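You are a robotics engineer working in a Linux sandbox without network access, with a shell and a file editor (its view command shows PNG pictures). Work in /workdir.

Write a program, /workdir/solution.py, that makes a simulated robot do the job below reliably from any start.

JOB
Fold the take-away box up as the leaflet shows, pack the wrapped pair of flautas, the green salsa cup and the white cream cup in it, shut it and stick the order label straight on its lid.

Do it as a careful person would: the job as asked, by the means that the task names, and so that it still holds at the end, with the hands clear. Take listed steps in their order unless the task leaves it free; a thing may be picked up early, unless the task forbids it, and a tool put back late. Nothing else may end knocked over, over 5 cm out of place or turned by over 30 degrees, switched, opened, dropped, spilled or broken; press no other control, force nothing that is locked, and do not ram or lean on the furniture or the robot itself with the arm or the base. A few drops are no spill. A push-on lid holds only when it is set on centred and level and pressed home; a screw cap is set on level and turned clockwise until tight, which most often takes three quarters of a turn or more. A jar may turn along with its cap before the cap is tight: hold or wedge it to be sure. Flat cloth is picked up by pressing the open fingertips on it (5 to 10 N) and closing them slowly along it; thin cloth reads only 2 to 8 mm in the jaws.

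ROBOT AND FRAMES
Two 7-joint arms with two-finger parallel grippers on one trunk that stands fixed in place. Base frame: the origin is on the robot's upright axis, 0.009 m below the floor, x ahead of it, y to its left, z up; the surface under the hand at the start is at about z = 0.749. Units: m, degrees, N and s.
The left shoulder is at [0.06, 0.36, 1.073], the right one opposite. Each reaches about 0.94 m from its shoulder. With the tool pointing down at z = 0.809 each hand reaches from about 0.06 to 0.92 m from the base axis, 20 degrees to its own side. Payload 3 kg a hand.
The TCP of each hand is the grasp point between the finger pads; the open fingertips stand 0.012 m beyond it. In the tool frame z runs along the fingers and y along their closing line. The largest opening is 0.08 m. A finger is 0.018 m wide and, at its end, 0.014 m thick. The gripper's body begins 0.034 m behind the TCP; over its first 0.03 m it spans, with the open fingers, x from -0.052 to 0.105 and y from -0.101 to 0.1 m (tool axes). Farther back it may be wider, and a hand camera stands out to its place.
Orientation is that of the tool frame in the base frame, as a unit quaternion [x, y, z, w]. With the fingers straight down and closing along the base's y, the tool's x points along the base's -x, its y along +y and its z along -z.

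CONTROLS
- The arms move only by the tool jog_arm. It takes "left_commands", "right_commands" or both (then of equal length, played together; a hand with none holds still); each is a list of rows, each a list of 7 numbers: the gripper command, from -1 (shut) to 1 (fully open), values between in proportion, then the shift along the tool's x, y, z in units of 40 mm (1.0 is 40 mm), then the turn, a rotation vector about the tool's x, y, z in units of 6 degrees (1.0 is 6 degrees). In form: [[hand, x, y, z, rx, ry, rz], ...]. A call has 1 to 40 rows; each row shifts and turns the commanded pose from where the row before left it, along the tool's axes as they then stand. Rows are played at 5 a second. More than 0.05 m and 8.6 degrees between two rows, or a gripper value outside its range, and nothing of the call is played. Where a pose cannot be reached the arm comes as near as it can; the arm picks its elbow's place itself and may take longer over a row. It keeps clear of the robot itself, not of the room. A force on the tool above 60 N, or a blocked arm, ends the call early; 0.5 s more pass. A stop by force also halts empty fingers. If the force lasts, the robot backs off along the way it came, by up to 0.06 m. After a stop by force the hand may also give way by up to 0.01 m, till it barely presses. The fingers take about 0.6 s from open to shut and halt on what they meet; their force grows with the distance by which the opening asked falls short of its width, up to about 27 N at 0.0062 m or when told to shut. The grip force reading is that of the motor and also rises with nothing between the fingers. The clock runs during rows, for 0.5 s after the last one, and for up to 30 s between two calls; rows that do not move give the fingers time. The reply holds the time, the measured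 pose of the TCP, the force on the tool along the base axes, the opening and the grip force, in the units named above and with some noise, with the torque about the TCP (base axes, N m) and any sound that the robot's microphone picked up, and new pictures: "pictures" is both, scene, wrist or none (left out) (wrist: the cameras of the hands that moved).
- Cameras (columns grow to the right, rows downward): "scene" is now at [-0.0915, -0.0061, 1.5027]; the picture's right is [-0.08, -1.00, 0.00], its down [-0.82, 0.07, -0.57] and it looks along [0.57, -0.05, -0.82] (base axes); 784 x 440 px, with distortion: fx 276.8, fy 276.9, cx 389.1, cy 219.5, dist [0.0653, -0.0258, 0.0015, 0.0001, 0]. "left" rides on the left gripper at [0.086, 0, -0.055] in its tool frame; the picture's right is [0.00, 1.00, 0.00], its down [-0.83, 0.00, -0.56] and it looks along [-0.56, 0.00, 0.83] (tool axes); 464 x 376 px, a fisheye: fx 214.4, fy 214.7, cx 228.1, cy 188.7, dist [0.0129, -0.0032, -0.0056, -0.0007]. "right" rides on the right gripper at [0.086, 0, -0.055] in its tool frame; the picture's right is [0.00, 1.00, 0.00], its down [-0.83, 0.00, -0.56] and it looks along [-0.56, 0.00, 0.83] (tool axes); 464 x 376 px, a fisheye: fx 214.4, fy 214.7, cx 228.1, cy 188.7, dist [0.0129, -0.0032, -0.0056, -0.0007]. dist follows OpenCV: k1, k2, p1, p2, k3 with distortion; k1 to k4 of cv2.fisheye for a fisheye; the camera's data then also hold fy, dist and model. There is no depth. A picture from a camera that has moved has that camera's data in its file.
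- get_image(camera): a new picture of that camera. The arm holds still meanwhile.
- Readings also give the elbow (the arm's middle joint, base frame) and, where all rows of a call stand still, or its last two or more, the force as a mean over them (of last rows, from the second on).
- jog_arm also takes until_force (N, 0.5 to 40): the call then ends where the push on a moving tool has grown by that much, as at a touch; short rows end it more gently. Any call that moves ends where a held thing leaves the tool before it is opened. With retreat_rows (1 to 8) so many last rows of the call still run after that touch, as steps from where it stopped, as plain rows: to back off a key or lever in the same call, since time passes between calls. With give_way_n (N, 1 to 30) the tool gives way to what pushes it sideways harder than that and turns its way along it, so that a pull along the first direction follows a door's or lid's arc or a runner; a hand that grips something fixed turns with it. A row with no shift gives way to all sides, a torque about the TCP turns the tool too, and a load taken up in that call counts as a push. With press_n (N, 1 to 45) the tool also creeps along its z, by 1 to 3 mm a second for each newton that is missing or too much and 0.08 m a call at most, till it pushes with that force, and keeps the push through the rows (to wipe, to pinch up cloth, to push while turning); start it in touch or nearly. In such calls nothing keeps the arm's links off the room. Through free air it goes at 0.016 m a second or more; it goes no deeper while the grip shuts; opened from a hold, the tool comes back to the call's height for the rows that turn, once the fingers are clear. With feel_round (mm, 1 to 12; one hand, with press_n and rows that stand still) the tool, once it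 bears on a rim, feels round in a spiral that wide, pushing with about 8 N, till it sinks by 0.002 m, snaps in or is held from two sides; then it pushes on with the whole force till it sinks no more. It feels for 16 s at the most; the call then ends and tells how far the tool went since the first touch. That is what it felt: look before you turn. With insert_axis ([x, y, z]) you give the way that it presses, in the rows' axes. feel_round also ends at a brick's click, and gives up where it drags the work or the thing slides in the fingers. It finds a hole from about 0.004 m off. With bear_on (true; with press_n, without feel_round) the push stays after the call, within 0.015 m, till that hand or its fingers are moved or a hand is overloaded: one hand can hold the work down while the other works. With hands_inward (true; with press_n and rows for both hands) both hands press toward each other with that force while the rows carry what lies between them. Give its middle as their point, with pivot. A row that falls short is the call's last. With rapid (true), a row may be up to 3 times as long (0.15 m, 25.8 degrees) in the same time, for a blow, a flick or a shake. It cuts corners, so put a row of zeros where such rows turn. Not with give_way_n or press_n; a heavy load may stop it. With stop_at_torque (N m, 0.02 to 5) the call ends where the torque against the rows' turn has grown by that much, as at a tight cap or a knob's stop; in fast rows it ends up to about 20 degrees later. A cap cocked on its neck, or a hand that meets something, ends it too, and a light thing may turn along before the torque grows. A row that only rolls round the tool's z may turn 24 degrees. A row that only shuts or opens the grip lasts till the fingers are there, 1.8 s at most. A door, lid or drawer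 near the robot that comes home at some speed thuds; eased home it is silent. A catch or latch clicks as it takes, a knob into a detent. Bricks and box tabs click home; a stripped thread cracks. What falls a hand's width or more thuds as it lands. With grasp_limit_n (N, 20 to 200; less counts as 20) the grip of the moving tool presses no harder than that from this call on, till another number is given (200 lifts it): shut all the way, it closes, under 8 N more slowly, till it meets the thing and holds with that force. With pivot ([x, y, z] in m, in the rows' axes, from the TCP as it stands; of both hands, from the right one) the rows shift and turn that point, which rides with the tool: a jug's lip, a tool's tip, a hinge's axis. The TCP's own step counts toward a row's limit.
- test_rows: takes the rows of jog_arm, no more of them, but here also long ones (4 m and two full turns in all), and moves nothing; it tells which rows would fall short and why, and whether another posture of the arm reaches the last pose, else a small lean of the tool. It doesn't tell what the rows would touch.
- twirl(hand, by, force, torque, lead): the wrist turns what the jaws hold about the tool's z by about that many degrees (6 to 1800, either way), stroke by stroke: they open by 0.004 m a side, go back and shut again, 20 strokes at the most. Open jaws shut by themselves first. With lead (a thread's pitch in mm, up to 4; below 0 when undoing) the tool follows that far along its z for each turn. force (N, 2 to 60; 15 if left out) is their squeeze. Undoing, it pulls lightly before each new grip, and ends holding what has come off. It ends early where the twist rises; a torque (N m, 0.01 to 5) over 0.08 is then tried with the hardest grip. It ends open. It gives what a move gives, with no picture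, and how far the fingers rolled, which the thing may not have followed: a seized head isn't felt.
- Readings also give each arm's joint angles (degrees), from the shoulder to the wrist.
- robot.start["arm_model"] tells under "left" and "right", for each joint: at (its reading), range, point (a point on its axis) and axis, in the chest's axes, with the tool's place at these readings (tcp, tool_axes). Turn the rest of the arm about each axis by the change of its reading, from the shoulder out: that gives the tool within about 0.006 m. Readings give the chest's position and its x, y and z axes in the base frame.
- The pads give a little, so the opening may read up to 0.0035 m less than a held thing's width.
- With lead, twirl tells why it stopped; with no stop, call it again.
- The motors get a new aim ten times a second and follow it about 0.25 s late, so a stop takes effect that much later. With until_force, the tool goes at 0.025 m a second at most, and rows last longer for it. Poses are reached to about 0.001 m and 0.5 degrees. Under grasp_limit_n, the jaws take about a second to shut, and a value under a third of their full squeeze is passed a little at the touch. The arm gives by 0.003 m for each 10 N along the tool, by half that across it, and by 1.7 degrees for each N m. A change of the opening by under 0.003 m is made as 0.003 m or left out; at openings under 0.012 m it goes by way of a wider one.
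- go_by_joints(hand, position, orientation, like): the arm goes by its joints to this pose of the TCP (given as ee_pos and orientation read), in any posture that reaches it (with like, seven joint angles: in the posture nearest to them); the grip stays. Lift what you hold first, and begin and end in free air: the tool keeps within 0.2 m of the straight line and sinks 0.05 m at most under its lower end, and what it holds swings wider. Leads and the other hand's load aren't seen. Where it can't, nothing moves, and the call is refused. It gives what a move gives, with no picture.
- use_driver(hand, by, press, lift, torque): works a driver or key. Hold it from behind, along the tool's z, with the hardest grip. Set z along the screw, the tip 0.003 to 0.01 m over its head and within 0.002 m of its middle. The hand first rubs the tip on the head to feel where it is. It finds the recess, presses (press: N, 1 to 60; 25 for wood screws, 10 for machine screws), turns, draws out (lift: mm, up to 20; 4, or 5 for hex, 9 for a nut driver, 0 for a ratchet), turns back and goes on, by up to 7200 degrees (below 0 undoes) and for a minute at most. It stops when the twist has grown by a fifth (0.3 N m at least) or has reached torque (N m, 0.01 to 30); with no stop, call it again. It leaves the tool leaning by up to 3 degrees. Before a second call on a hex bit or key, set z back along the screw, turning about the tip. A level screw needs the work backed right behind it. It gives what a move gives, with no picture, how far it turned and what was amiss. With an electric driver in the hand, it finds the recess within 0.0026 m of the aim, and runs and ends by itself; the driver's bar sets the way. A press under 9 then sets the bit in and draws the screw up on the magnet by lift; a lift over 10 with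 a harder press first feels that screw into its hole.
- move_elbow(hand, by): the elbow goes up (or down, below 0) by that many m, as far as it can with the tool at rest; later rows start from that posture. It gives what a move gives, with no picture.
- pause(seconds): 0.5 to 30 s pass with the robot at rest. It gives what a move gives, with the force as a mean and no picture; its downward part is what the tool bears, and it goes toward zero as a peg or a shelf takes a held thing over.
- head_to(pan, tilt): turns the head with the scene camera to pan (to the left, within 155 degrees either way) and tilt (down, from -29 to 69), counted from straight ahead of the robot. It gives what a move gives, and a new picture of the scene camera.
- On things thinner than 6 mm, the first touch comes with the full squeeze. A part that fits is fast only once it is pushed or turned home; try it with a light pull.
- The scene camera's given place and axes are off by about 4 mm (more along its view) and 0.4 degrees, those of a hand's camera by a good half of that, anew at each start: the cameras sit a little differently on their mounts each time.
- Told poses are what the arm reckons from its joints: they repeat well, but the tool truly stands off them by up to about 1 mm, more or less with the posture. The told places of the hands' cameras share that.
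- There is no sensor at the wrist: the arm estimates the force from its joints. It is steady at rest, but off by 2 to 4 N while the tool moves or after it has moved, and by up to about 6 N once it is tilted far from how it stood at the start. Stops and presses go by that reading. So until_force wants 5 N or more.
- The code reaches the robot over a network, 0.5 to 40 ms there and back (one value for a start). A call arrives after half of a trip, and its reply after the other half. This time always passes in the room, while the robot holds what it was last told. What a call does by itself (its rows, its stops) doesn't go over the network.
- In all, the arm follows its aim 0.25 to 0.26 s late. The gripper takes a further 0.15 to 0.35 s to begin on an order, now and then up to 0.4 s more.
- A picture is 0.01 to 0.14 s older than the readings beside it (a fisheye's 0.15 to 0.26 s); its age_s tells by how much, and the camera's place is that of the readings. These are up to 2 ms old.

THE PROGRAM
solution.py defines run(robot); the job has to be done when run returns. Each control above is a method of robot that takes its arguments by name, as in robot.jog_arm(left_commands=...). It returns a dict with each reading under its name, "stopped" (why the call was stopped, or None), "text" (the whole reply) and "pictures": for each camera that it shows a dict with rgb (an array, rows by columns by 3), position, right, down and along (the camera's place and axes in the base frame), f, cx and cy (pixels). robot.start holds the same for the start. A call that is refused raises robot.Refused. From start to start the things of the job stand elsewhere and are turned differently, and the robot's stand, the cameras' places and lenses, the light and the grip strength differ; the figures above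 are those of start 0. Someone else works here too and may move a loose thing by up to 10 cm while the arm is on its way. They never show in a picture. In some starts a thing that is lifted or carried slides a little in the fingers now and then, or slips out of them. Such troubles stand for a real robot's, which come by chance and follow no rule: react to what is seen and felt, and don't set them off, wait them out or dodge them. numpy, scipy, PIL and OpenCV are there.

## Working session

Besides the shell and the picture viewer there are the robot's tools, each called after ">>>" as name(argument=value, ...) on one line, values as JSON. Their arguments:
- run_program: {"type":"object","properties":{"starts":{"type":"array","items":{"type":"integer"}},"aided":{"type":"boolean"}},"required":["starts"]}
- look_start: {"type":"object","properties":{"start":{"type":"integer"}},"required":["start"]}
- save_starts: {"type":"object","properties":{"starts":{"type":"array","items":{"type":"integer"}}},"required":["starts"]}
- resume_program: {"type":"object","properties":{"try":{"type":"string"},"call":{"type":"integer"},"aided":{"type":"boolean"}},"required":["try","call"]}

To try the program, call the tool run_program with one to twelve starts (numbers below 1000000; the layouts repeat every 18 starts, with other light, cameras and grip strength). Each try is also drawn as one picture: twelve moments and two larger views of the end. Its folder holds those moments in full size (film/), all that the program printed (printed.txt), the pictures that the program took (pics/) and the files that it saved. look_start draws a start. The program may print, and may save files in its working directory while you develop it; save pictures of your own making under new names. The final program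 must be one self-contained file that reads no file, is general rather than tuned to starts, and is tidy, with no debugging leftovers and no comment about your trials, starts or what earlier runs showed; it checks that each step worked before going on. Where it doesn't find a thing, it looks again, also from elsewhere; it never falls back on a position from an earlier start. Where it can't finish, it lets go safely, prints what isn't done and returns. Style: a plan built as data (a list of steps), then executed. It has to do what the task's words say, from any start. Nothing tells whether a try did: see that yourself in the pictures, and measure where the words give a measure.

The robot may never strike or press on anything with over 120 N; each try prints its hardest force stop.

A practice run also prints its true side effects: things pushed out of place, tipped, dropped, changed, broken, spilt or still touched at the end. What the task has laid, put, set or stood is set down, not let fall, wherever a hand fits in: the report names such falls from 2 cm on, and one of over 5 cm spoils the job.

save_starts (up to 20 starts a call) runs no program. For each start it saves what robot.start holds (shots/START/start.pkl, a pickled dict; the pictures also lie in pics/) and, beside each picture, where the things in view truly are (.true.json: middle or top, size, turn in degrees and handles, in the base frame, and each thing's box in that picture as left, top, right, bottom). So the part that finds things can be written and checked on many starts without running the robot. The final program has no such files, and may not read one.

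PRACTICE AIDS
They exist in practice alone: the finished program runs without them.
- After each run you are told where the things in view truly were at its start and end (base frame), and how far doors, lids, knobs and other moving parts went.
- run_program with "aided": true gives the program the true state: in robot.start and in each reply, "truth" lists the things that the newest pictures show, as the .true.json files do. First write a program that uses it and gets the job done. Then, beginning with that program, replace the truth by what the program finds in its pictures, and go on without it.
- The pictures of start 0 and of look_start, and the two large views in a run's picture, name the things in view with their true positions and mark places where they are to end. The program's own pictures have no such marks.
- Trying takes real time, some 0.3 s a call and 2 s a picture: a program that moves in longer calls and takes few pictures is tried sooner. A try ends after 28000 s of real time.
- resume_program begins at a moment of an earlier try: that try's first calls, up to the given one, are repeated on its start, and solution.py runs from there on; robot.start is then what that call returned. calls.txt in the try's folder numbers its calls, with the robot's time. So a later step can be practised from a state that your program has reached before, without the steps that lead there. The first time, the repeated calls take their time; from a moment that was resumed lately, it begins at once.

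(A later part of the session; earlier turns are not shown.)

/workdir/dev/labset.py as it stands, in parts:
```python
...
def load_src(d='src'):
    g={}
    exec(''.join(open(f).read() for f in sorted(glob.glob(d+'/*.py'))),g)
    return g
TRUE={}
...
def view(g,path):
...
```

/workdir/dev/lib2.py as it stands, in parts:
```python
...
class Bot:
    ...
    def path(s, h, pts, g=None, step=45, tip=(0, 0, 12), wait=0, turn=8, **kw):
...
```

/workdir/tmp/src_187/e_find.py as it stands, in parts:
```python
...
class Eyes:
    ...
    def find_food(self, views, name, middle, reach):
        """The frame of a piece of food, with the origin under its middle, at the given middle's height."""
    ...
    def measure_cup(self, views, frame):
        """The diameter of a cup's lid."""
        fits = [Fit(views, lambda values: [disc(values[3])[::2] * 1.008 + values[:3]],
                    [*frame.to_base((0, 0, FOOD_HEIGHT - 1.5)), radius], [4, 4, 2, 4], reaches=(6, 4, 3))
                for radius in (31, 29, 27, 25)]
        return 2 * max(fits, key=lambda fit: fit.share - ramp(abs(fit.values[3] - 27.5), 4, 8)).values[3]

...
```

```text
truly, at the end (base frame, m): order label middle [0.452, 0.081, 0.808], turned -89.0 degrees; take-away box right wall top middle [0.451, 0.021, 0.809], turned to 89.2 degrees (shut 90.0, open 0.0); take-away box lid middle [0.452, 0.116, 0.806], turned to 91.5 degrees (shut 90.0, open 0.0); take-away box left wall top middle [0.451, 0.211, 0.809], turned to 90.9 degrees (shut 90.0, open 0.0); take-away box back wall middle [0.512, 0.116, 0.777], turned to 90.7 degrees (shut 90.0, open 0.0); take-away box right outer wall middle [0.451, 0.017, 0.777], turned to 89.6 degrees (shut 90.0, open 0.0); take-away box right lid wing middle [0.452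, 0.028, 0.783], turned to 89.1 degrees (shut 90.0, open 0.0); take-away box right inner wall middle [0.451, 0.024, 0.778], turned to 90.2 degrees (shut 90.0, open 0.0); take-away box left inner wall middle [0.451, 0.207, 0.777], turned to 88.4 degrees (shut 90.0, open 0.0); take-away box left outer wall middle [0.451, 0.214, 0.777], turned to 89.6 degrees (shut 90.0, open 0.0); take-away box tuck flap middle [0.393, 0.116, 0.776], turned to 88.1 degrees (shut 90.0, open 0.0); take-away box front wall middle [0.39, 0.116, 0.777], turned to 89.4 degrees (shut 90.0, open 0.0); pink prep board middle [0.505, 0.377, 0.748], turned -82.0 degrees; label feeder middle [0.511, -0.372, 0.782], turned -89.0 degrees; box leaflet middle [0.891, -0.002, 0.877], turned -90.0 degrees
truly, parts that move: take-away box right back ear turns from 90 (shut) to 0 (open) degrees: 0 at the start, 0 to 128.2 on the way, 89.5 at the end; take-away box right wall top turns from 90 (shut) to 0 (open) degrees: 0 at the start, 0 to 97.9 on the way, 89.2 at the end; take-away box right inner wall turns from 90 (shut) to 0 (open) degrees: 0 at the start, 0 to 107.2 on the way, 90.2 at the end; take-away box right outer wall turns from 90 (shut) to 0 (open) degrees: 0 at the start, 0 to 91 on the way, 89.6 at the end; take-away box right lid wing turns from 90 (shut) to 0 (open) degrees: 0 at the start, 0 to 145.1 on the way, 89.1 at the end; take-away box back wall turns from 90 (shut) to 0 (open) degrees: -0 at the start, -0 to 129.4 on the way, 90.7 at the end; take-away box right front ear turns from 90 (shut) to 0 (open) degrees: -0 at the start, -0.3 to 138.8 on the way, 89.5 at the end; take-away box lid turns from 90 (shut) to 0 (open) degrees: -0 at the start, -99.4 to 91.5 on the way, 91.5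 at the end
The box is folded, packed, shut and labelled.

start 149: the program ran to its end; ended at 757 s after 503 calls; force stops 0; side effects: none; picture: runs/187_start149/film.png
truly, at the start (base frame, m): take-away box middle [0.393, -0.104, 0.746], turned -121.0 degrees; wrapped pair of flautas middle [0.416, 0.273, 0.766], turned 8.0 degrees; take-away box inside top [0.396, -0.106, 0.748], turned -121.0 degrees; green salsa cup middle [0.389, 0.175, 0.766], turned 8.0 degrees; white cream cup middle [0.469, 0.186, 0.766], turned 8.0 degrees; order label middle [0.417, -0.53, 0.82], turned -77.0 degrees; pink prep board middle [0.423, 0.22, 0.749], turned 8.0 degrees; take-away box left inner wall middle [0.495, 0.067, 0.746], turned to 0.0 degrees (shut 90.0, open 0.0); take-away box left wall top middle [0.477, 0.037, 0.746], turned to 0.0 degrees (shut 90.0, open 0.0); take-away box left front ear middle [0.377, 0.048, 0.746], turned to -0.0 degrees (shut 90.0, open 0.0); take-away box left outer wall middle [0.46, 0.007, 0.746], turned to 0.0 degrees (shut 90.0, open 0.0); striped tortilla cloth middle [0.602, 0.394, 0.763], its own corners [[0.71, 0.364, 0.749], [0.654, 0.441, 0.752], [0.556, 0.364, 0.752], [0.64, 0.392, 0.767]], 19% lying open; take-away box tuck flap middle [0.626, -0.244, 0.746], turned to -0.0 degrees (shut 90.0, open 0.0); take-away box lid middle [0.551, -0.199, 0.746], turned to -0.0 degrees (shut 90.0, open 0.0); take-away box right lid wing middle [0.495, -0.294, 0.746], turned to 0.0 degrees (shut 90.0, open 0.0); take-away box left back ear middle [0.534, -0.046, 0.746], turned to 0.0 degrees (shut 90.0, open 0.0)
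truly, at the end (base frame, m): order label middle [0.45, -0.059, 0.809], turned -91.0 degrees; take-away box right wall top middle [0.449, -0.117, 0.809], turned to 91.3 degrees (shut 90.0, open 0.0); take-away box lid middle [0.451, -0.021, 0.807], turned to 91.5 degrees (shut 90.0, open 0.0); take-away box left wall top middle [0.451, 0.074, 0.809], turned to 90.3 degrees (shut 90.0, open 0.0); take-away box back wall middle [0.511, -0.022, 0.778], turned to 90.7 degrees (shut 90.0, open 0.0); take-away box right outer wall middle [0.449, -0.12, 0.778], turned to 89.6 degrees (shut 90.0, open 0.0); take-away box right lid wing middle [0.45, -0.109, 0.784], turned to 89.1 degrees (shut 90.0, open 0.0); take-away box right inner wall middle [0.449, -0.113, 0.778], turned to 88.1 degrees (shut 90.0, open 0.0); take-away box left inner wall middle [0.451, 0.07, 0.778], turned to 89.1 degrees (shut 90.0, open 0.0); take-away box left outer wall middle [0.451, 0.077, 0.778], turned to 89.6 degrees (shut 90.0, open 0.0); take-away box tuck flap middle [0.391, -0.021, 0.777], turned to 88.1 degrees (shut 90.0, open 0.0); take-away box front wall middle [0.388, -0.021, 0.778], turned to 89.4 degrees (shut 90.0, open 0.0); pink prep board middle [0.423, 0.219, 0.749], turned 8.0 degrees; label feeder middle [0.443, -0.524, 0.782], turned -77.0 degrees; box leaflet middle [0.874, -0.152, 0.877], turned -81.0 degrees; striped tortilla cloth middle [0.602, 0.394, 0.763], its own corners [[0.71, 0.364, 0.749], [0.654, 0.441, 0.752], [0.556, 0.364, 0.752], [0.64, 0.392, 0.767]], 19% lying open
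truly, parts that move: take-away box left inner wall turns from 90 (shut) to 0 (open) degrees: 0 at the start, 0 to 109.5 on the way, 89.1 at the end; take-away box left wall top turns from 90 (shut) to 0 (open) degrees: 0 at the start, 0 to 99.1 on the way, 90.3 at the end; take-away box left front ear turns from 90 (shut) to 0 (open) degrees: -0 at the start, -0 to 140.1 on the way, 89.5 at the end; take-away box left outer wall turns from 90 (shut) to 0 (open) degrees: 0 at the start, -0.2 to 90.4 on the way, 89.6 at the end; take-away box tuck flap turns from 90 (shut) to 0 (open) degrees: -0 at the start, -0 to 124.8 on the way, 88.1 at the end; take-away box lid turns from 90 (shut) to 0 (open) degrees: -0 at the start, -99.8 to 91.5 on the way, 91.5 at the end; take-away box right lid wing turns from 90 (shut) to 0 (open) degrees: 0 at the start, 0 to 144.6 on the way, 89.1 at the end; take-away box left back ear turns from 90 (shut) to 0 (open) degrees: 0 at the start, 0 to 136.2 on the way, 89.5 at the end
The box is folded, packed, shut and labelled.

start 150: the program ran to its end; ended at 771 s after 510 calls; force stops 0; side effects: none; picture: runs/187_start150/film.png
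truly, at the start (base frame, m): take-away box middle [0.438, -0.119, 0.732], turned -45.0 degrees; wrapped pair of flautas middle [0.424, 0.421, 0.753], turned -25.0 degrees; take-away box inside top [0.44, -0.116, 0.734], turned -45.0 degrees; green salsa cup middle [0.351, 0.355, 0.752], turned -25.0 degrees; white cream cup middle [0.421, 0.323, 0.752], turned -25.0 degrees; order label middle [0.381, -0.426, 0.806], turned -105.0 degrees; take-away box left lid wing middle [0.489, 0.091, 0.732], turned to 0.0 degrees (shut 90.0, open 0.0); take-away box tuck flap middle [0.629, 0.075, 0.732], turned to -0.0 degrees (shut 90.0, open 0.0); striped tortilla cloth middle [0.652, 0.457, 0.749], its own corners [[0.755, 0.413, 0.735], [0.709, 0.497, 0.738], [0.602, 0.433, 0.739], [0.689, 0.45, 0.753]], 19% lying open; take-away box right outer wall middle [0.53, -0.21, 0.732], turned to 0.0 degrees (shut 90.0, open 0.0); take-away box right wall top middle [0.555, -0.234, 0.732], turned to 0.0 degrees (shut 90.0, open 0.0); pink prep board middle [0.402, 0.374, 0.735], turned -25.0 degrees; take-away box right inner wall middle [0.58, -0.258, 0.732], turned to 0.0 degrees (shut 90.0, open 0.0); take-away box right back ear middle [0.589, -0.139, 0.732], turned to 0.0 degrees (shut 90.0, open 0.0); take-away box right front ear middle [0.461, -0.27, 0.732], turned to -0.0 degrees (shut 90.0, open 0.0); take-away box lid middle [0.567, 0.013, 0.732], turned to 0.0 degrees (shut 90.0, open 0.0)
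truly, at the end (base frame, m): order label middle [0.45, 0.032, 0.795], turned -89.0 degrees; take-away box right wall top middle [0.451, -0.028, 0.796], turned to 89.5 degrees (shut 90.0, open 0.0); take-away box lid middle [0.45, 0.068, 0.793], turned to 91.5 degrees (shut 90.0, open 0.0); take-away box left wall top middle [0.447, 0.163, 0.795], turned to 91.3 degrees (shut 90.0, open 0.0); take-away box back wall middle [0.51, 0.069, 0.764], turned to 90.7 degrees (shut 90.0, open 0.0); take-away box right outer wall middle [0.451, -0.031, 0.764], turned to 89.6 degrees (shut 90.0, open 0.0); take-away box right lid wing middle [0.452, -0.02, 0.77], turned to 89.1 degrees (shut 90.0, open 0.0); take-away box right inner wall middle [0.451, -0.024, 0.765], turned to 89.8 degrees (shut 90.0, open 0.0); take-away box left inner wall middle [0.447, 0.159, 0.764], turned to 88.0 degrees (shut 90.0, open 0.0); take-away box left outer wall middle [0.447, 0.166, 0.764], turned to 89.6 degrees (shut 90.0, open 0.0); take-away box tuck flap middle [0.39, 0.066, 0.763], turned to 88.1 degrees (shut 90.0, open 0.0); take-away box front wall middle [0.387, 0.066, 0.764], turned to 89.4 degrees (shut 90.0, open 0.0); label feeder middle [0.407, -0.433, 0.768], turned -104.0 degrees; pink prep board middle [0.402, 0.373, 0.735], turned -25.0 degrees; box leaflet middle [0.855, -0.06, 0.864], turned -82.0 degrees; striped tortilla cloth middle [0.652, 0.457, 0.749], its own corners [[0.755, 0.413, 0.735], [0.709, 0.497, 0.738], [0.602, 0.433, 0.739], [0.689, 0.45, 0.753]], 19% lying open
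truly, parts that move: take-away box left lid wing turns from 90 (shut) to 0 (open) degrees: 0 at the start, -3.7 to 146.5 on the way, 89.1 at the end; take-away box tuck flap turns from 90 (shut) to 0 (open) degrees: -0 at the start, -0 to 124 on the way, 88.1 at the end; take-away box right outer wall turns from 90 (shut) to 0 (open) degrees: 0 at the start, 0 to 90.9 on the way, 89.6 at the end; take-away box right wall top turns from 90 (shut) to 0 (open) degrees: 0 at the start, 0 to 99.2 on the way, 89.5 at the end; take-away box right inner wall turns from 90 (shut) to 0 (open) degrees: 0 at the start, 0 to 108.6 on the way, 89.8 at the end; take-away box right back ear turns from 90 (shut) to 0 (open) degrees: 0 at the start, 0 to 131.3 on the way, 89.5 at the end; take-away box right front ear turns from 90 (shut) to 0 (open) degrees: -0 at the start, -0 to 140.6 on the way, 89.5 at the end; take-away box lid turns from 90 (shut) to 0 (open) degrees: 0 at the start, -99.1 to 91.5 on the way, 91.5 at the end
The box is folded, packed, shut and labelled.

start 151: the program ran to its end; ended at 551 s after 369 calls; force stops 0; side effects: none; picture: runs/187_start151/film.png
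truly, at the start (base frame, m): take-away box middle [0.571, -0.103, 0.742], turned -148.0 degrees; wrapped pair of flautas middle [0.519, 0.273, 0.761], turned 2.0 degrees; take-away box inside top [0.573, -0.106, 0.743], turned -148.0 degrees; green salsa cup middle [0.48, 0.174, 0.761], turned 2.0 degrees; white cream cup middle [0.565, 0.177, 0.761], turned 2.0 degrees; order label middle [0.439, -0.562, 0.815], turned -115.0 degrees; pink prep board middle [0.521, 0.217, 0.744], turned 2.0 degrees; take-away box lid middle [0.668, -0.26, 0.742], turned to 0.0 degrees (shut 90.0, open 0.0); take-away box right lid wing middle [0.574, -0.318, 0.742], turned to 0.0 degrees (shut 90.0, open 0.0); take-away box back wall middle [0.62, -0.182, 0.742], turned to -0.0 degrees (shut 90.0, open 0.0); take-away box left front ear middle [0.627, 0.04, 0.742], turned to -0.0 degrees (shut 90.0, open 0.0); take-away box tuck flap middle [0.714, -0.335, 0.742], turned to -0.0 degrees (shut 90.0, open 0.0); take-away box right back ear middle [0.515, -0.245, 0.742], turned to 0.0 degrees (shut 90.0, open 0.0); take-away box left lid wing middle [0.762, -0.203, 0.742], turned to 0.0 degrees (shut 90.0, open 0.0); take-away box front wall middle [0.522, -0.024, 0.742], turned to 0.0 degrees (shut 90.0, open 0.0); take-away box left back ear middle [0.723, -0.117, 0.742], turned to 0.0 degrees (shut 90.0, open 0.0)
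truly, at the end (base frame, m): take-away box middle [0.473, -0.102, 0.742], turned -90.0 degrees; wrapped pair of flautas middle [0.507, -0.103, 0.756], turned -89.0 degrees; take-away box inside top [0.477, -0.102, 0.743], turned -90.0 degrees; green salsa cup middle [0.453, -0.158, 0.756], turned 30.0 degrees; white cream cup middle [0.565, 0.178, 0.761], turned 2.0 degrees; order label middle [0.439, -0.562, 0.815], turned -115.0 degrees; take-away box right wall top middle [0.473, -0.197, 0.805], turned to 89.1 degrees (shut 90.0, open 0.0); pink prep board middle [0.521, 0.217, 0.744], turned 2.0 degrees; take-away box right lid wing middle [0.574, -0.191, 0.856], turned to 82.7 degrees (shut 90.0, open 0.0); take-away box right outer wall middle [0.473, -0.2, 0.773], turned to 89.6 degrees (shut 90.0, open 0.0); take-away box right inner wall middle [0.473, -0.193, 0.774], turned to 90.2 degrees (shut 90.0, open 0.0); take-away box right back ear middle [0.507, -0.197, 0.772], turned to 89.5 degrees (shut 90.0, open 0.0); take-away box left lid wing middle [0.573, -0.013, 0.857], turned to 86.3 degrees (shut 90.0, open 0.0); take-away box left wall top middle [0.472, -0.007, 0.805], turned to 91.1 degrees (shut 90.0, open 0.0); take-away box left outer wall middle [0.472, -0.003, 0.773], turned to 89.6 degrees (shut 90.0, open 0.0); take-away box left inner wall middle [0.472, -0.01, 0.773], turned to 88.2 degrees (shut 90.0, open 0.0)
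truly, parts that move: take-away box lid turns from 90 (shut) to 0 (open) degrees: 0 at the start, -100 to 5.9 on the way, -58.2 at the end; take-away box right lid wing turns from 90 (shut) to 0 (open) degrees: 0 at the start, 0 to 142 on the way, 82.7 at the end; take-away box back wall turns from 90 (shut) to 0 (open) degrees: -0 at the start, -0 to 135.3 on the way, 89.9 at the end; take-away box left front ear turns from 90 (shut) to 0 (open) degrees: -0 at the start, -0 to 140.9 on the way, 89.5 at the end; take-away box tuck flap turns from 90 (shut) to 0 (open) degrees: -0 at the start, -0 to 124.6 on the way, 69.3 at the end; take-away box right back ear turns from 90 (shut) to 0 (open) degrees: 0 at the start, 0 to 132.1 on the way, 89.5 at the end; take-away box left lid wing turns from 90 (shut) to 0 (open) degrees: 0 at the start, -3.6 to 147.7 on the way, 86.3 at the end; take-away box front wall turns from 90 (shut) to 0 (open) degrees: 0 at the start, -14.2 to 90.4 on the way, 89.5 at the end
Trying to pack the cream cup: the cream cup is no longer to be seen
Trying to pack the cream cup: the cream cup is no longer to be seen
Trying to pack the cream cup: the cream cup is no longer to be seen
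Trying to pack the cream cup: the cream cup is no longer to be seen
Not done: pack the cream cup, hold the right wall, make room, raise the lid, lower the lid, hold the box down, shut the lid, check the lid, take the label, lay the label, press the label, check the lid

start 152: the program ran to its end; ended at 791 s after 529 calls; force stops 0; side effects: none; picture: runs/187_start152/film.png
truly, at the start (base frame, m): take-away box middle [0.448, -0.156, 0.75], turned -39.0 degrees; wrapped pair of flautas middle [0.579, 0.287, 0.77], turned -91.0 degrees; take-away box inside top [0.45, -0.153, 0.752], turned -39.0 degrees; green salsa cup middle [0.479, 0.327, 0.769], turned -91.0 degrees; white cream cup middle [0.479, 0.25, 0.769], turned -91.0 degrees; order label middle [0.404, -0.467, 0.824], turned -87.0 degrees; take-away box right inner wall middle [0.604, -0.281, 0.75], turned to 0.0 degrees (shut 90.0, open 0.0); take-away box right wall top middle [0.577, -0.259, 0.75], turned to 0.0 degrees (shut 90.0, open 0.0); take-away box right outer wall middle [0.55, -0.238, 0.75], turned to 0.0 degrees (shut 90.0, open 0.0); take-away box right back ear middle [0.601, -0.161, 0.75], turned to 0.0 degrees (shut 90.0, open 0.0); take-away box right front ear middle [0.486, -0.304, 0.75], turned to -0.0 degrees (shut 90.0, open 0.0); pink prep board middle [0.521, 0.288, 0.753], turned -91.0 degrees; take-away box right lid wing middle [0.65, -0.08, 0.75], turned to 0.0 degrees (shut 90.0, open 0.0); box leaflet middle [0.877, -0.166, 0.882], turned -100.0 degrees; label feeder middle [0.43, -0.466, 0.786], turned -87.0 degrees; take-away box back wall middle [0.506, -0.084, 0.75], turned to -0.0 degrees (shut 90.0, open 0.0)
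truly, at the end (base frame, m): order label middle [0.45, -0.01, 0.813], turned -90.0 degrees; take-away box right wall top middle [0.45, -0.07, 0.814], turned to 88.1 degrees (shut 90.0, open 0.0); take-away box lid middle [0.45, 0.025, 0.811], turned to 91.5 degrees (shut 90.0, open 0.0); take-away box left wall top middle [0.449, 0.12, 0.813], turned to 90.5 degrees (shut 90.0, open 0.0); take-away box back wall middle [0.51, 0.025, 0.782], turned to 90.7 degrees (shut 90.0, open 0.0); take-away box right outer wall middle [0.45, -0.073, 0.782], turned to 89.6 degrees (shut 90.0, open 0.0); take-away box right lid wing middle [0.451, -0.062, 0.788], turned to 89.1 degrees (shut 90.0, open 0.0); take-away box right inner wall middle [0.45, -0.066, 0.783], turned to 91.2 degrees (shut 90.0, open 0.0); take-away box left inner wall middle [0.449, 0.116, 0.782], turned to 88.8 degrees (shut 90.0, open 0.0); take-away box left outer wall middle [0.449, 0.124, 0.782], turned to 89.6 degrees (shut 90.0, open 0.0); take-away box tuck flap middle [0.391, 0.025, 0.781], turned to 88.1 degrees (shut 90.0, open 0.0); take-away box front wall middle [0.387, 0.025, 0.782], turned to 89.4 degrees (shut 90.0, open 0.0); pink prep board middle [0.522, 0.288, 0.753], turned -91.0 degrees; label feeder middle [0.43, -0.466, 0.786], turned -87.0 degrees; box leaflet middle [0.877, -0.166, 0.882], turned -100.0 degrees
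truly, parts that move: take-away box right inner wall turns from 90 (shut) to 0 (open) degrees: 0 at the start, 0 to 106.5 on the way, 91.2 at the end; take-away box right wall top turns from 90 (shut) to 0 (open) degrees: 0 at the start, -0.1 to 99 on the way, 88.1 at the end; take-away box right outer wall turns from 90 (shut) to 0 (open) degrees: 0 at the start, 0 to 90.9 on the way, 89.6 at the end; take-away box right back ear turns from 90 (shut) to 0 (open) degrees: 0 at the start, 0 to 131.7 on the way, 89.5 at the end; take-away box right front ear turns from 90 (shut) to 0 (open) degrees: -0 at the start, -0 to 140.3 on the way, 89.5 at the end; take-away box right lid wing turns from 90 (shut) to 0 (open) degrees: 0 at the start, -0.9 to 146.1 on the way, 89.1 at the end; take-away box back wall turns from 90 (shut) to 0 (open) degrees: -0 at the start, -0 to 134 on the way, 90.7 at the end; take-away box front wall turns from 90 (shut) to 0 (open) degrees: 0 at the start, -13.6 to 89.6 on the way, 89.4 at the end
The box is folded, packed, shut and labelled.

start 153: the program ran to its end; ended at 536 s after 365 calls; force stops 0; side effects: order salsa was dropped, not set down; green salsa cup was let fall 9 cm into its place; picture: runs/187_start153/film.png
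truly, at the start (base frame, m): take-away box middle [0.531, 0.013, 0.749], turned -56.0 degrees; wrapped pair of flautas middle [0.447, 0.337, 0.768], turned 107.0 degrees; take-away box inside top [0.534, 0.015, 0.75], turned -56.0 degrees; green salsa cup middle [0.552, 0.327, 0.767], turned 107.0 degrees; white cream cup middle [0.53, 0.402, 0.767], turned 107.0 degrees; order label middle [0.5, -0.428, 0.822], turned -59.0 degrees; take-away box right front ear middle [0.522, -0.14, 0.749], turned to -0.0 degrees (shut 90.0, open 0.0); take-away box right outer wall middle [0.603, -0.095, 0.749], turned to 0.0 degrees (shut 90.0, open 0.0); pink prep board middle [0.501, 0.353, 0.751], turned 107.0 degrees; take-away box right wall top middle [0.622, -0.124, 0.749], turned to 0.0 degrees (shut 90.0, open 0.0); take-away box front wall middle [0.454, -0.038, 0.749], turned to 0.0 degrees (shut 90.0, open 0.0); take-away box right inner wall middle [0.641, -0.153, 0.749], turned to 0.0 degrees (shut 90.0, open 0.0); take-away box left inner wall middle [0.421, 0.179, 0.749], turned to 0.0 degrees (shut 90.0, open 0.0); take-away box right back ear middle [0.675, -0.038, 0.749], turned to 0.0 degrees (shut 90.0, open 0.0); take-away box left wall top middle [0.44, 0.151, 0.749], turned to 0.0 degrees (shut 90.0, open 0.0); take-away box left back ear middle [0.54, 0.166, 0.749], turned to 0.0 degrees (shut 90.0, open 0.0)
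truly, at the end (base frame, m): take-away box middle [0.449, -0.02, 0.749], turned -89.0 degrees; wrapped pair of flautas middle [0.483, -0.02, 0.763], turned 91.0 degrees; take-away box inside top [0.453, -0.02, 0.75], turned -89.0 degrees; green salsa cup middle [0.469, 0.19, 0.759], turned -173.0 degrees; white cream cup middle [0.53, 0.403, 0.767], turned 106.0 degrees; order label middle [0.5, -0.428, 0.822], turned -59.0 degrees; take-away box right wall top middle [0.45, -0.115, 0.812], turned to 88.8 degrees (shut 90.0, open 0.0); striped tortilla cloth middle [0.671, 0.526, 0.765], its own corners [[0.779, 0.495, 0.751], [0.724, 0.573, 0.754], [0.625, 0.497, 0.755], [0.709, 0.524, 0.77]], 19% lying open; take-away box right lid wing middle [0.55, -0.108, 0.864], turned to 85.0 degrees (shut 90.0, open 0.0); take-away box right outer wall middle [0.45, -0.118, 0.781], turned to 89.6 degrees (shut 90.0, open 0.0); take-away box right inner wall middle [0.45, -0.111, 0.781], turned to 90.6 degrees (shut 90.0, open 0.0); label feeder middle [0.523, -0.415, 0.785], turned -59.0 degrees; take-away box front wall middle [0.387, -0.02, 0.78], turned to 89.6 degrees (shut 90.0, open 0.0); take-away box lid middle [0.561, -0.019, 0.844], turned to -58.5 degrees (shut 90.0, open 0.0); take-away box back wall middle [0.51, -0.019, 0.78], turned to 90.5 degrees (shut 90.0, open 0.0); take-away box tuck flap middle [0.606, -0.018, 0.903], turned to 69.1 degrees (shut 90.0, open 0.0)
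truly, parts that move: take-away box right front ear turns from 90 (shut) to 0 (open) degrees: -0 at the start, -0 to 140.3 on the way, 89.5 at the end; take-away box right outer wall turns from 90 (shut) to 0 (open) degrees: 0 at the start, 0 to 90.6 on the way, 89.6 at the end; take-away box right wall top turns from 90 (shut) to 0 (open) degrees: 0 at the start, 0 to 99.4 on the way, 88.8 at the end; take-away box front wall turns from 90 (shut) to 0 (open) degrees: 0 at the start, -13.7 to 89.6 on the way, 89.6 at the end; take-away box right inner wall turns from 90 (shut) to 0 (open) degrees: 0 at the start, 0 to 109.1 on the way, 90.6 at the end; take-away box left inner wall turns from 90 (shut) to 0 (open) degrees: 0 at the start, 0 to 107.2 on the way, 87.8 at the end; take-away box right back ear turns from 90 (shut) to 0 (open) degrees: 0 at the start, 0 to 130.6 on the way, 89.5 at the end; take-away box left wall top turns from 90 (shut) to 0 (open) degrees: 0 at the start, 0 to 99.3 on the way, 91.6 at the end
Trying to pack the salsa cup: no salsa cup to be seen in the box
Trying to pack the salsa cup: the salsa cup is no longer to be seen
Trying to pack the salsa cup: the salsa cup is no longer to be seen
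Trying to pack the salsa cup: the salsa cup is no longer to be seen
Not done: pack the salsa cup, push the salsa cup aside, pack the cream cup, hold the right wall, make room, raise the lid, lower the lid, hold the box down, shut the lid, check the lid, take the label, lay the label, press the label, check the lid

start 154: the program ran to its end; ended at 750 s after 502 calls; force stops 0; side effects: none; picture: runs/187_start154/film.png
truly, at the start (base frame, m): take-away box middle [0.503, -0.11, 0.74], turned -121.0 degrees; wrapped pair of flautas middle [0.575, 0.247, 0.759], turned -94.0 degrees; take-away box inside top [0.506, -0.112, 0.742], turned -121.0 degrees; green salsa cup middle [0.479, 0.291, 0.758], turned -94.0 degrees; white cream cup middle [0.474, 0.216, 0.758], turned -94.0 degrees; order label middle [0.492, -0.474, 0.814], turned -126.0 degrees; take-away box right lid wing middle [0.604, -0.3, 0.74], turned to 0.0 degrees (shut 90.0, open 0.0); take-away box right back ear middle [0.518, -0.262, 0.74], turned to 0.0 degrees (shut 90.0, open 0.0); take-away box lid middle [0.661, -0.206, 0.74], turned to -0.0 degrees (shut 90.0, open 0.0); label feeder middle [0.514, -0.489, 0.776], turned -126.0 degrees; take-away box tuck flap middle [0.735, -0.251, 0.74], turned to -0.0 degrees (shut 90.0, open 0.0); take-away box back wall middle [0.583, -0.158, 0.74], turned to -0.0 degrees (shut 90.0, open 0.0); pink prep board middle [0.518, 0.251, 0.743], turned -94.0 degrees; striped tortilla cloth middle [0.728, 0.415, 0.757], its own corners [[0.834, 0.378, 0.743], [0.783, 0.459, 0.745], [0.68, 0.388, 0.746], [0.766, 0.411, 0.761]], 19% lying open; take-away box right outer wall middle [0.435, -0.22, 0.74], turned to 0.0 degrees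 (shut 90.0, open 0.0); take-away box right wall top middle [0.417, -0.25, 0.74], turned to 0.0 degrees (shut 90.0, open 0.0)
truly, at the end (base frame, m): order label middle [0.471, -0.055, 0.803], turned -89.0 degrees; take-away box right wall top middle [0.471, -0.116, 0.803], turned to 88.0 degrees (shut 90.0, open 0.0); take-away box lid middle [0.468, -0.021, 0.801], turned to 91.5 degrees (shut 90.0, open 0.0); take-away box left wall top middle [0.464, 0.074, 0.803], turned to 90.9 degrees (shut 90.0, open 0.0); take-away box back wall middle [0.528, -0.019, 0.772], turned to 90.7 degrees (shut 90.0, open 0.0); take-away box right outer wall middle [0.471, -0.119, 0.772], turned to 89.6 degrees (shut 90.0, open 0.0); take-away box right lid wing middle [0.471, -0.108, 0.777], turned to 89.1 degrees (shut 90.0, open 0.0); take-away box right inner wall middle [0.47, -0.112, 0.772], turned to 91.3 degrees (shut 90.0, open 0.0); take-away box left inner wall middle [0.464, 0.071, 0.772], turned to 88.4 degrees (shut 90.0, open 0.0); take-away box left outer wall middle [0.464, 0.078, 0.772], turned to 89.6 degrees (shut 90.0, open 0.0); take-away box tuck flap middle [0.409, -0.023, 0.77], turned to 88.1 degrees (shut 90.0, open 0.0); take-away box front wall middle [0.406, -0.023, 0.771], turned to 89.4 degrees (shut 90.0, open 0.0); label feeder middle [0.514, -0.489, 0.776], turned -126.0 degrees; pink prep board middle [0.518, 0.251, 0.743], turned -94.0 degrees; box leaflet middle [0.965, -0.038, 0.871], turned -92.0 degrees
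truly, parts that move: take-away box right lid wing turns from 90 (shut) to 0 (open) degrees: 0 at the start, 0 to 147.4 on the way, 89.1 at the end; take-away box right back ear turns from 90 (shut) to 0 (open) degrees: 0 at the start, 0 to 131.9 on the way, 89.5 at the end; take-away box lid turns from 90 (shut) to 0 (open) degrees: -0 at the start, -99.2 to 91.5 on the way, 91.5 at the end; take-away box tuck flap turns from 90 (shut) to 0 (open) degrees: -0 at the start, -0 to 124.1 on the way, 88.1 at the end; take-away box back wall turns from 90 (shut) to 0 (open) degrees: -0 at the start, -0 to 135.1 on the way, 90.7 at the end; take-away box right outer wall turns from 90 (shut) to 0 (open) degrees: 0 at the start, 0 to 90.9 on the way, 89.6 at the end; take-away box right wall top turns from 90 (shut) to 0 (open) degrees: 0 at the start, 0 to 98.9 on the way, 88 at the end; take-away box right inner wall turns from 90 (shut) to 0 (open) degrees: 0 at the start, 0 to 110.4 on the way, 91.3 at the end
The box is folded, packed, shut and labelled.
```

```bash
cd /workdir; ls runs/187_start151/pics | grep png | tail -14 | tr '\n' ' '; echo; ls runs/187_start153/pics | grep png | tail -20 | tr '\n' ' '; echo; sed -n '/def find_food/,/def find_held_flautas/p' src/e_find.py | head -70; sed -n 1,60p src/e_find.py
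```

```text
363_left.png 370_left.png 374_left.png 377_left.png 381_left.png 385_left.png 388_left.png 391_left.png 395_left.png 398_left.png 401_left.png 405_left.png 408_left.png 412_left.png 
320_left.png 323_left.png 326_left.png 345_left.png 348_right.png 361_left.png 364_left.png 368_left.png 371_left.png 374_left.png 380_left.png 383_left.png 386_left.png 389_left.png 392_left.png 396_left.png 399_left.png 402_left.png 405_left.png 409_left.png 
    def find_food(self, views, name, middle, reach):
        """The frame of a piece of food, with the origin under its middle, at the given middle's height."""
        lift = (0, 0, 0.6 * FOOD_HEIGHT if name == FLAUTAS else FOOD_HEIGHT)
        frame, score = scan(views, PATTERNS[name], np.add(middle, lift), reach, range(-90, 90, 6) if name == FLAUTAS else (0,))
        if score < (0.33 if reach > 30 else 0.16):
            return None
        frame, _ = scan(views, PATTERNS[name], frame.origin, 8, frame.yaw + np.arange(-6, 7) if name == FLAUTAS else (0,), 1.0)
        return Frame(*(frame.origin - lift), frame.yaw)

    def find_held_flautas(self, views, grip):


# ---------------------------------------------------------------- finding the things

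BOARD, FOOD_HEIGHT, FLAUTAS_WIDTH, FEEDER_HEIGHT = 8.0, 25.0, 50.0, 75.0
FLAUTAS, SALSA, CREAM = 'flautas', 'salsa cup', 'cream cup'
LABEL = rectangle(-57, 57, -38, 38)
FEEDER = rectangle(-34, 85, -60, 60)
FLAUTA_ENDS = [rectangle(-64, -32, -24, 24), rectangle(32, 64, -24, 24)]
PATTERNS = {
    'label': [('cool', [LABEL, FEEDER, FEEDER - (0, 0, FEEDER_HEIGHT)], 30, 1.0), ('light', [LABEL], 14, 1.0)],
    'board': [('pink', [rectangle(-86, 86, -101, 101)], 20, 1.0)],
    FLAUTAS: [('orange', FLAUTA_ENDS, 9, 0.6), ('checked', [rectangle(-25, 25, -25, 25, 8)], 14, 0.5)],
    'flautas end': [('warm', [rectangle(-22, 22, 51, 69)], 0, 1.0), ('warm', [rectangle(-22, 22, 69, 81)], 0, -1.0)],
    SALSA: [('lime', [disc(27)], 9, 0.5), ('deep lime', [disc(27)], 9, 0.4), ('pale', [disc(27)], 9, 0.2),
            ('deep lime', [disc(17)], 0, -0.5), ('light', [disc(18)], 7, 0.8)],
    CREAM: [('pale', [disc(27)], 9, 0.45), ('light', [disc(27)], 9, 0.55), ('white', [disc(27)], 9, 0.22),
            ('deep lime', [disc(27)], 0, -1.5)],
}


def box_faces(frame, angles):
    return [frame.to_base(face) for skin in (-CARD / 2, CARD / 2) for face in folded(angles, skin)]


def hanging_label(droop, sag):
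    """The label's outline from a level grip on its near right corner: it droops along and sags across."""
    slopes = droop * (1 - (1 - ramp(np.arange(12), 0.8, 11)) ** 3)
    spine = np.cumsum([(-9, 0, 0)] + [9.5 * np.array((cos(slope), 0, -sin(slope))) for slope in slopes], 0)
    return np.vstack([spine - (0, 12, 0), spine[::-1] + (0, 64, 0)]) @ rx(-sag).T


def find_table_edge(views, height):
    """A frame on the table's near edge, with x into the table: the straight step in colour that all views share."""
    grid = level_grid((345, -50, height), (165, 330), 3.0)
    steps, weights = 0, 0.5
    for view in views:
        colours, known = view.plan(np.log(view.rgb + 30), grid)
        step, known = colours[4:] - colours[:-4], known[4:] * known[:-4]
        steps, weights = steps + known * np.minimum(np.linalg.norm(step, axis=2) + step[..., 0], 0.5), weights + known
    steps, across = np.float32(steps / weights), grid[0, :, 1] - grid[0, :, 1].mean()
    best = (None, 0.2)
    for yaw in np.arange(-15, 15.1, 0.5):
        rows = np.arange(len(steps))[:, None] - across * np.tan(np.radians(yaw)) / 3
        along = sample(steps, np.stack([np.indices(rows.shape)[1], rows], -1))
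        scores = ndimage.uniform_filter1d(np.percentile(along, 45, axis=1), 3)
        if scores.max() > best[1]:
            best = Frame(*grid[scores.argmax() + 2].mean(0), yaw), scores.max()
    return best[0]


def rim(polygon):
    """Points all along a polygon's outline."""
    return np.vstack(np.linspace(polygon, np.roll(polygon, -1, 0), 40))


class Eyes:
    """Takes pictures and keeps what they told about the things."""

    def __init__(self, robot, arms):
```

```bash
cd /workdir && python - <<'E'
from PIL import Image
names=[(151,'374_left'),(151,'377_left'),(151,'381_left'),(151,'388_left'),(153,'326_left'),(153,'345_left'),(153,'368_left'),(153,'374_left')]
ims=[Image.open(f'runs/187_start{s}/pics/{n}.png') for s,n in names]
W,H=ims[0].size
o=Image.new('RGB',(W*4,H*2))
for i,m in enumerate(ims): o.paste(m,((i%4)*W,(i//4)*H))
o.save('tmp/v187.png')
E
sed -n '/def measure_cup/,/def find_label/p' src/e_find.py | head -30; sed -n '/^def paints\|^PAINTS\|def paint/,/^def \|^class /p' src/d_sight.py | head -60
```

```text
    def measure_cup(self, views, frame):
        """The diameter of a cup's lid."""
        fits = [Fit(views, lambda values: [disc(values[3])[::2] * 1.008 + values[:3]],
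                    [*frame.to_base((0, 0, FOOD_HEIGHT - 1.5)), radius], [4, 4, 2, 4], reaches=(6, 4, 3))
                for radius in (31, 29, 27, 25)]
        return 2 * max(fits, key=lambda fit: fit.share - ramp(abs(fit.values[3] - 27.5), 4, 8)).values[3]

    def find_label(self, views, middle, reach=160):
    def paint(self, name):
        """How much each pixel is of the named colour, from 0 to 1."""
        if name not in self.paints:
            self.paints[name] = np.float32(PAINTS[name](*np.moveaxis(self.rgb + 4, -1, 0)))
        return self.paints[name]

    def plan(self, image, grid):
        """The image as seen at a grid of points, and where it is known."""
        pixels = self.project(grid)
        return sample(image, pixels), sample(self.clear, pixels)


def sample(image, pixels):
PAINTS = {
    'green': lambda r, g, b: ramp(1 - np.maximum(r, b) / g, 0.05, 0.15),
    'lime': lambda r, g, b: ramp(g / r, 0.9, 1.0) * ramp(1 - b / g, 0.12, 0.28) * ramp(r / b, 1.0, 1.15),
    'deep lime': lambda r, g, b: ramp(g / r, 0.95, 1.05) * ramp(1 - b / g, 0.28, 0.42),
    'pink': lambda r, g, b: filled(ramp(r / g, 1.2, 1.35) * ramp((r - g) / np.maximum(r - b, 1), 0.68, 0.8)),
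    'orange': lambda r, g, b: ramp(1 - b / r, 0.38, 0.6) * ramp(g / b, 1.15, 1.35) * ramp(r / g, 1.1, 1.25),
    'warm': lambda r, g, b: ramp(r / g, 0.95, 1.15),
    'white': lambda r, g, b: ramp(greyness(r, g, b), 0.72, 0.86) * ramp(g, 60, 200),
    'pale': lambda r, g, b: ramp(g / np.maximum(r, b), 0.8, 0.95) * ramp(r, 60, 130),
    'checked': lambda r, g, b: ramp(roughness(g / r), 0.04, 0.1) * ramp(cv2.blur(r / np.maximum(g, b), (9, 9)), 1.05, 1.15),
    'cool': lambda r, g, b: ramp(np.log((b + 25) / (r + 25)), -0.7, 0.4),
    'light': lambda r, g, b: np.minimum(np.minimum(r, g), b) / 255,
}


def level_grid(middle, reach, cell):
```

View /workdir/tmp/v187.png

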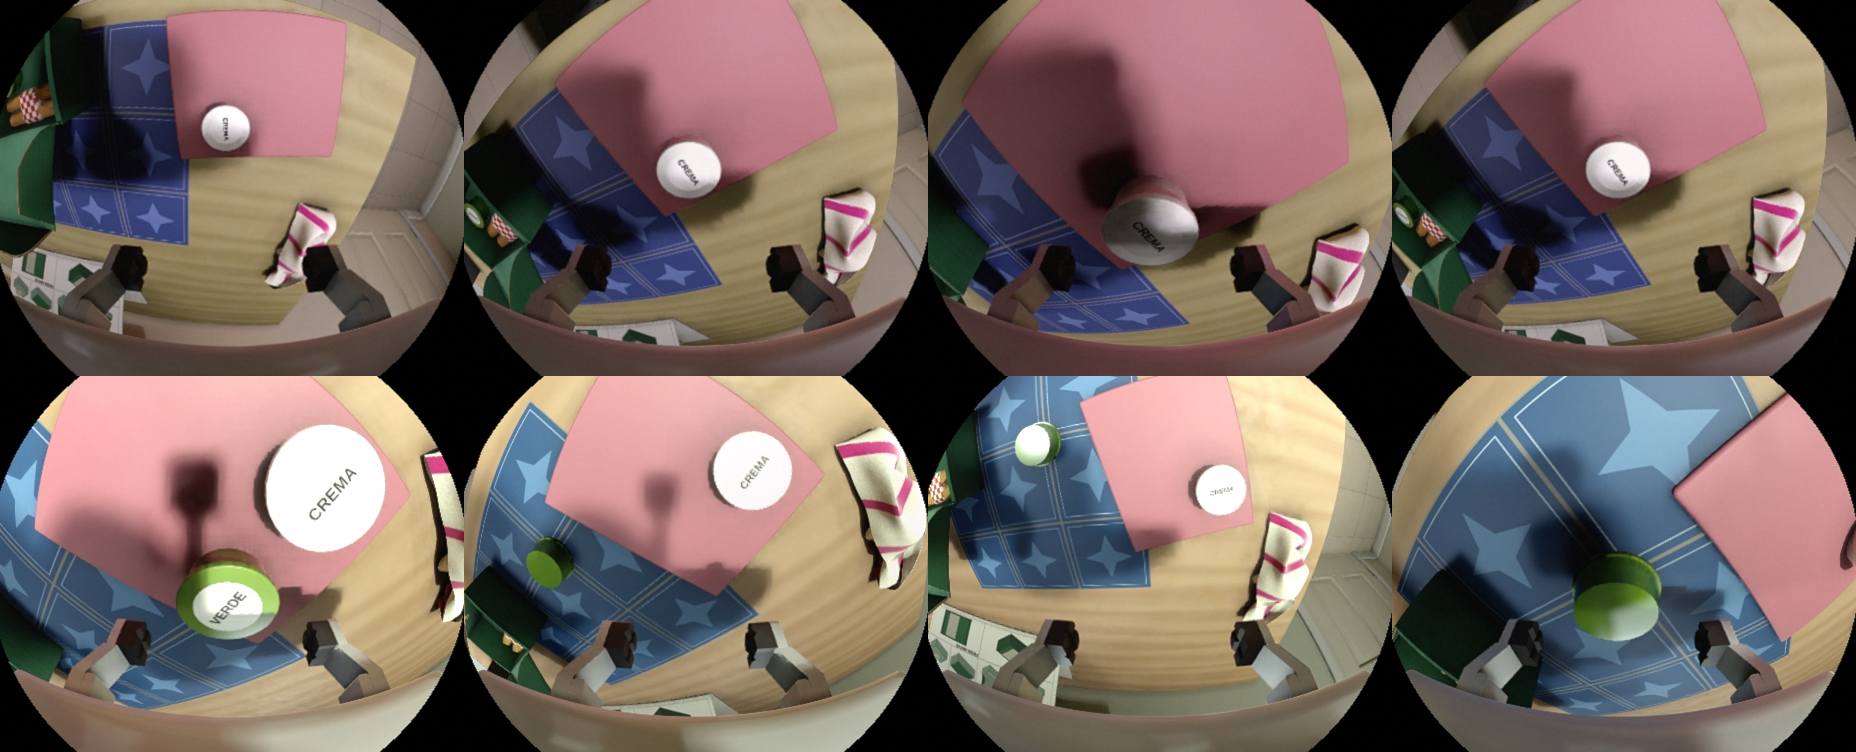

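```bash
cd /workdir && grep -n get_image runs/187_start153/calls.txt | tail -20 | head -6; sed -n 283,308p runs/187_start153/calls.txt | tr '\n' ';'; cat dev/foodset.py | head -60; python - <<'E'
import sys; sys.path.insert(0,'dev')
from labset import *
g=load_src()
E=object.__new__(g['Eyes'])
V=[view(g,f'runs/187_start153/pics/{n}_left.png') for n in (323,326)]
f=E.find_food(V[1:],g['SALSA'],(552,327,747.7+8),130); print(f.origin, E.measure_cup(V,f), TRUE[153%18]['green salsa cup'])
for n in (377,381,391):
    v=view(g,f'runs/187_start151/pics/{n}_left.png')
    fr,sc=g['scan']([v],g['PATTERNS'][g['CREAM']],np.array((565,177,741+8+25.)),130,(0,)); print(fr.origin,sc)
print([round(1000*TRUE[l]['green salsa cup']['size'][0]) for l in range(18)])
E
```

```text
278:278 431.1 s get_image
281:281 433.7 s get_image
284:284 435.9 s get_image
302:302 457.0 s get_image
305:305 461.6 s get_image
317:317 484.4 s get_image
283 435.9 s pause;284 435.9 s get_image;285 437.3 s jog_arm;286 439.1 s jog_arm;287 441.0 s jog_arm;288 442.2 s jog_arm;289 443.1 s jog_arm;290 444.0 s jog_arm;291 444.9 s jog_arm;292 446.0 s jog_arm;293 446.9 s jog_arm;294 448.2 s jog_arm;295 449.1 s jog_arm;296 450.1 s jog_arm;297 451.2 s jog_arm;298 453.1 s jog_arm;299 454.0 s jog_arm;300 456.0 s jog_arm;301 457.0 s pause;302 457.0 s get_image;303 460.5 s jog_arm;304 461.6 s pause;305 461.6 s get_image;306 463.2 s jog_arm;307 465.1 s jog_arm;308 467.0 s jog_arm;exec(open('dev/labset.py').read().split("if __name__")[0])
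import pickle
g=load_src()
N={'flautas':'wrapped pair of flautas','salsa cup':'green salsa cup','cream cup':'white cream cup'}
M=np.array([[0,1,0],[-0.83,0,-0.56],[-0.56,0,0.83]]).T; M/=np.linalg.norm(M,axis=0)
def tool(p):
    R=np.array([p['right'],p['down'],p['along']]).T@M.T
    return 1000*np.array(p['position'])-R@np.array([86,0,-55])+12*R[:,2],R
items=[]   # start, file, name, kind, middle(base of food), yaw
for s,d in runs().items():
    T=TRUE[s%18]; table=1000*T['pink prep board']['foot_top_z'][0]
    fs=[(f[:-5]+'.png',*tool(json.load(open(f)))) for f in sorted(glob.glob(d+'/pics/*_left.json'))]
    fs=[x for x in fs if x[2][2,2]<-0.995]
    for k,n in N.items():
        c=1000*np.array(T[n]['centre']); c[2]=table+8; yaw=T[n]['yaw']
        for f,t,R in fs[:2]:
            if f.endswith('003_left.png') and np.linalg.norm(t[:2]-c[:2])<190: items.append((s,f,k,'far',c,yaw))
        near=[i for i,(f,t,R) in enumerate(fs) if np.linalg.norm(t[:2]-c[:2])<9 and t[2]-table<135]
        hs=[round(fs[i][1][2]-c[2]) for i in near]
        if len(near)>=2 and near[1]==near[0]+1 and abs(hs[0]-110)<6 and abs(hs[1]-40)<6:
            i=near[0]
            if fs[i-1][1][2]-table>170: items.append((s,fs[i-1][0],k,'search',c,yaw))
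            items.append((s,fs[i][0],k,'h110',c,yaw))
            nxt=fs[i+2][1] if i+2<len(fs) else None
            if nxt is not None and (k=='flautas' or np.linalg.norm(nxt[:2]-c[:2])<9): items.append((s,fs[i+1][0],k,'h40',c,yaw))
            if k!='flautas' and len(near)==3 and abs(hs[2]-105)<8:
                items.append((s,fs[near[2]][0],k,'gone',c,yaw))
                if near[2]+1<len(fs):
                    f,t,R=fs[near[2]+1]
                    if abs(t[2]-table-130)<6:
                        by=np.degrees(np.arctan2(-R[1,0],-R[0,0]))
                        items.append((s,f,k,'box',g['Frame'](*t[:2],table,by).to_base((-24,-32 if k=='salsa cup' else 32,3)),0))
pickle.dump(items,open('tmp/foodset.pkl','wb'))
import collections
print(sorted(collections.Counter((x[2],x[3]) for x in items).items()))
res=collections.defaultdict(list)
for s,f,k,kind,c,yaw in items:
    reach={'far':190,'search':190,'h110':130,'h40':130,'gone':15,'box':28}[kind]
    fr,sc=g['scan']([view(g,f)],g['PATTERNS'][k],c+(0,0,15 if k=='flautas' else 25),reach,range(-90,90,6) if k=='flautas' else (0,))
    res[k,kind].append((sc,np.linalg.norm(fr.origin[:2]-c[:2]),s))
for k,r in sorted(res.items()):
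    r=np.array(r); bad=r[r[:,0]>0.15] if k[1]=='gone' else r[r[:,0]<0.28] if k[1]=='box' else r[(r[:,1]>12)|(r[:,0]<0.4)]
    print(k,len(r),np.round(np.percentile(r[:,0],[0,3,10,50,100]),2),[(int(x[2]),round(float(x[0]),2),int(x[1])) for x in bad])
[549.  329.  755.7] 57.6991962541579 {'name': 'green salsa cup', 'centre': [0.552, 0.327, 0.767], 'size': [0.057, 0.057, 0.024], 'yaw': 107.0, 'tilt': 0, 'foot_top_z': [0.755, 0.779], 'box': [188, 122, 224, 157]}
[563. 177. 774.] 0.7916706800460815
[563. 175. 774.] 0.3098827302455902
[565. 177. 774.] 0.3152541220188141
[58, 54, 57, 50, 52, 53, 58, 51, 59, 57, 52, 53, 59, 52, 57, 54, 57, 54]
```

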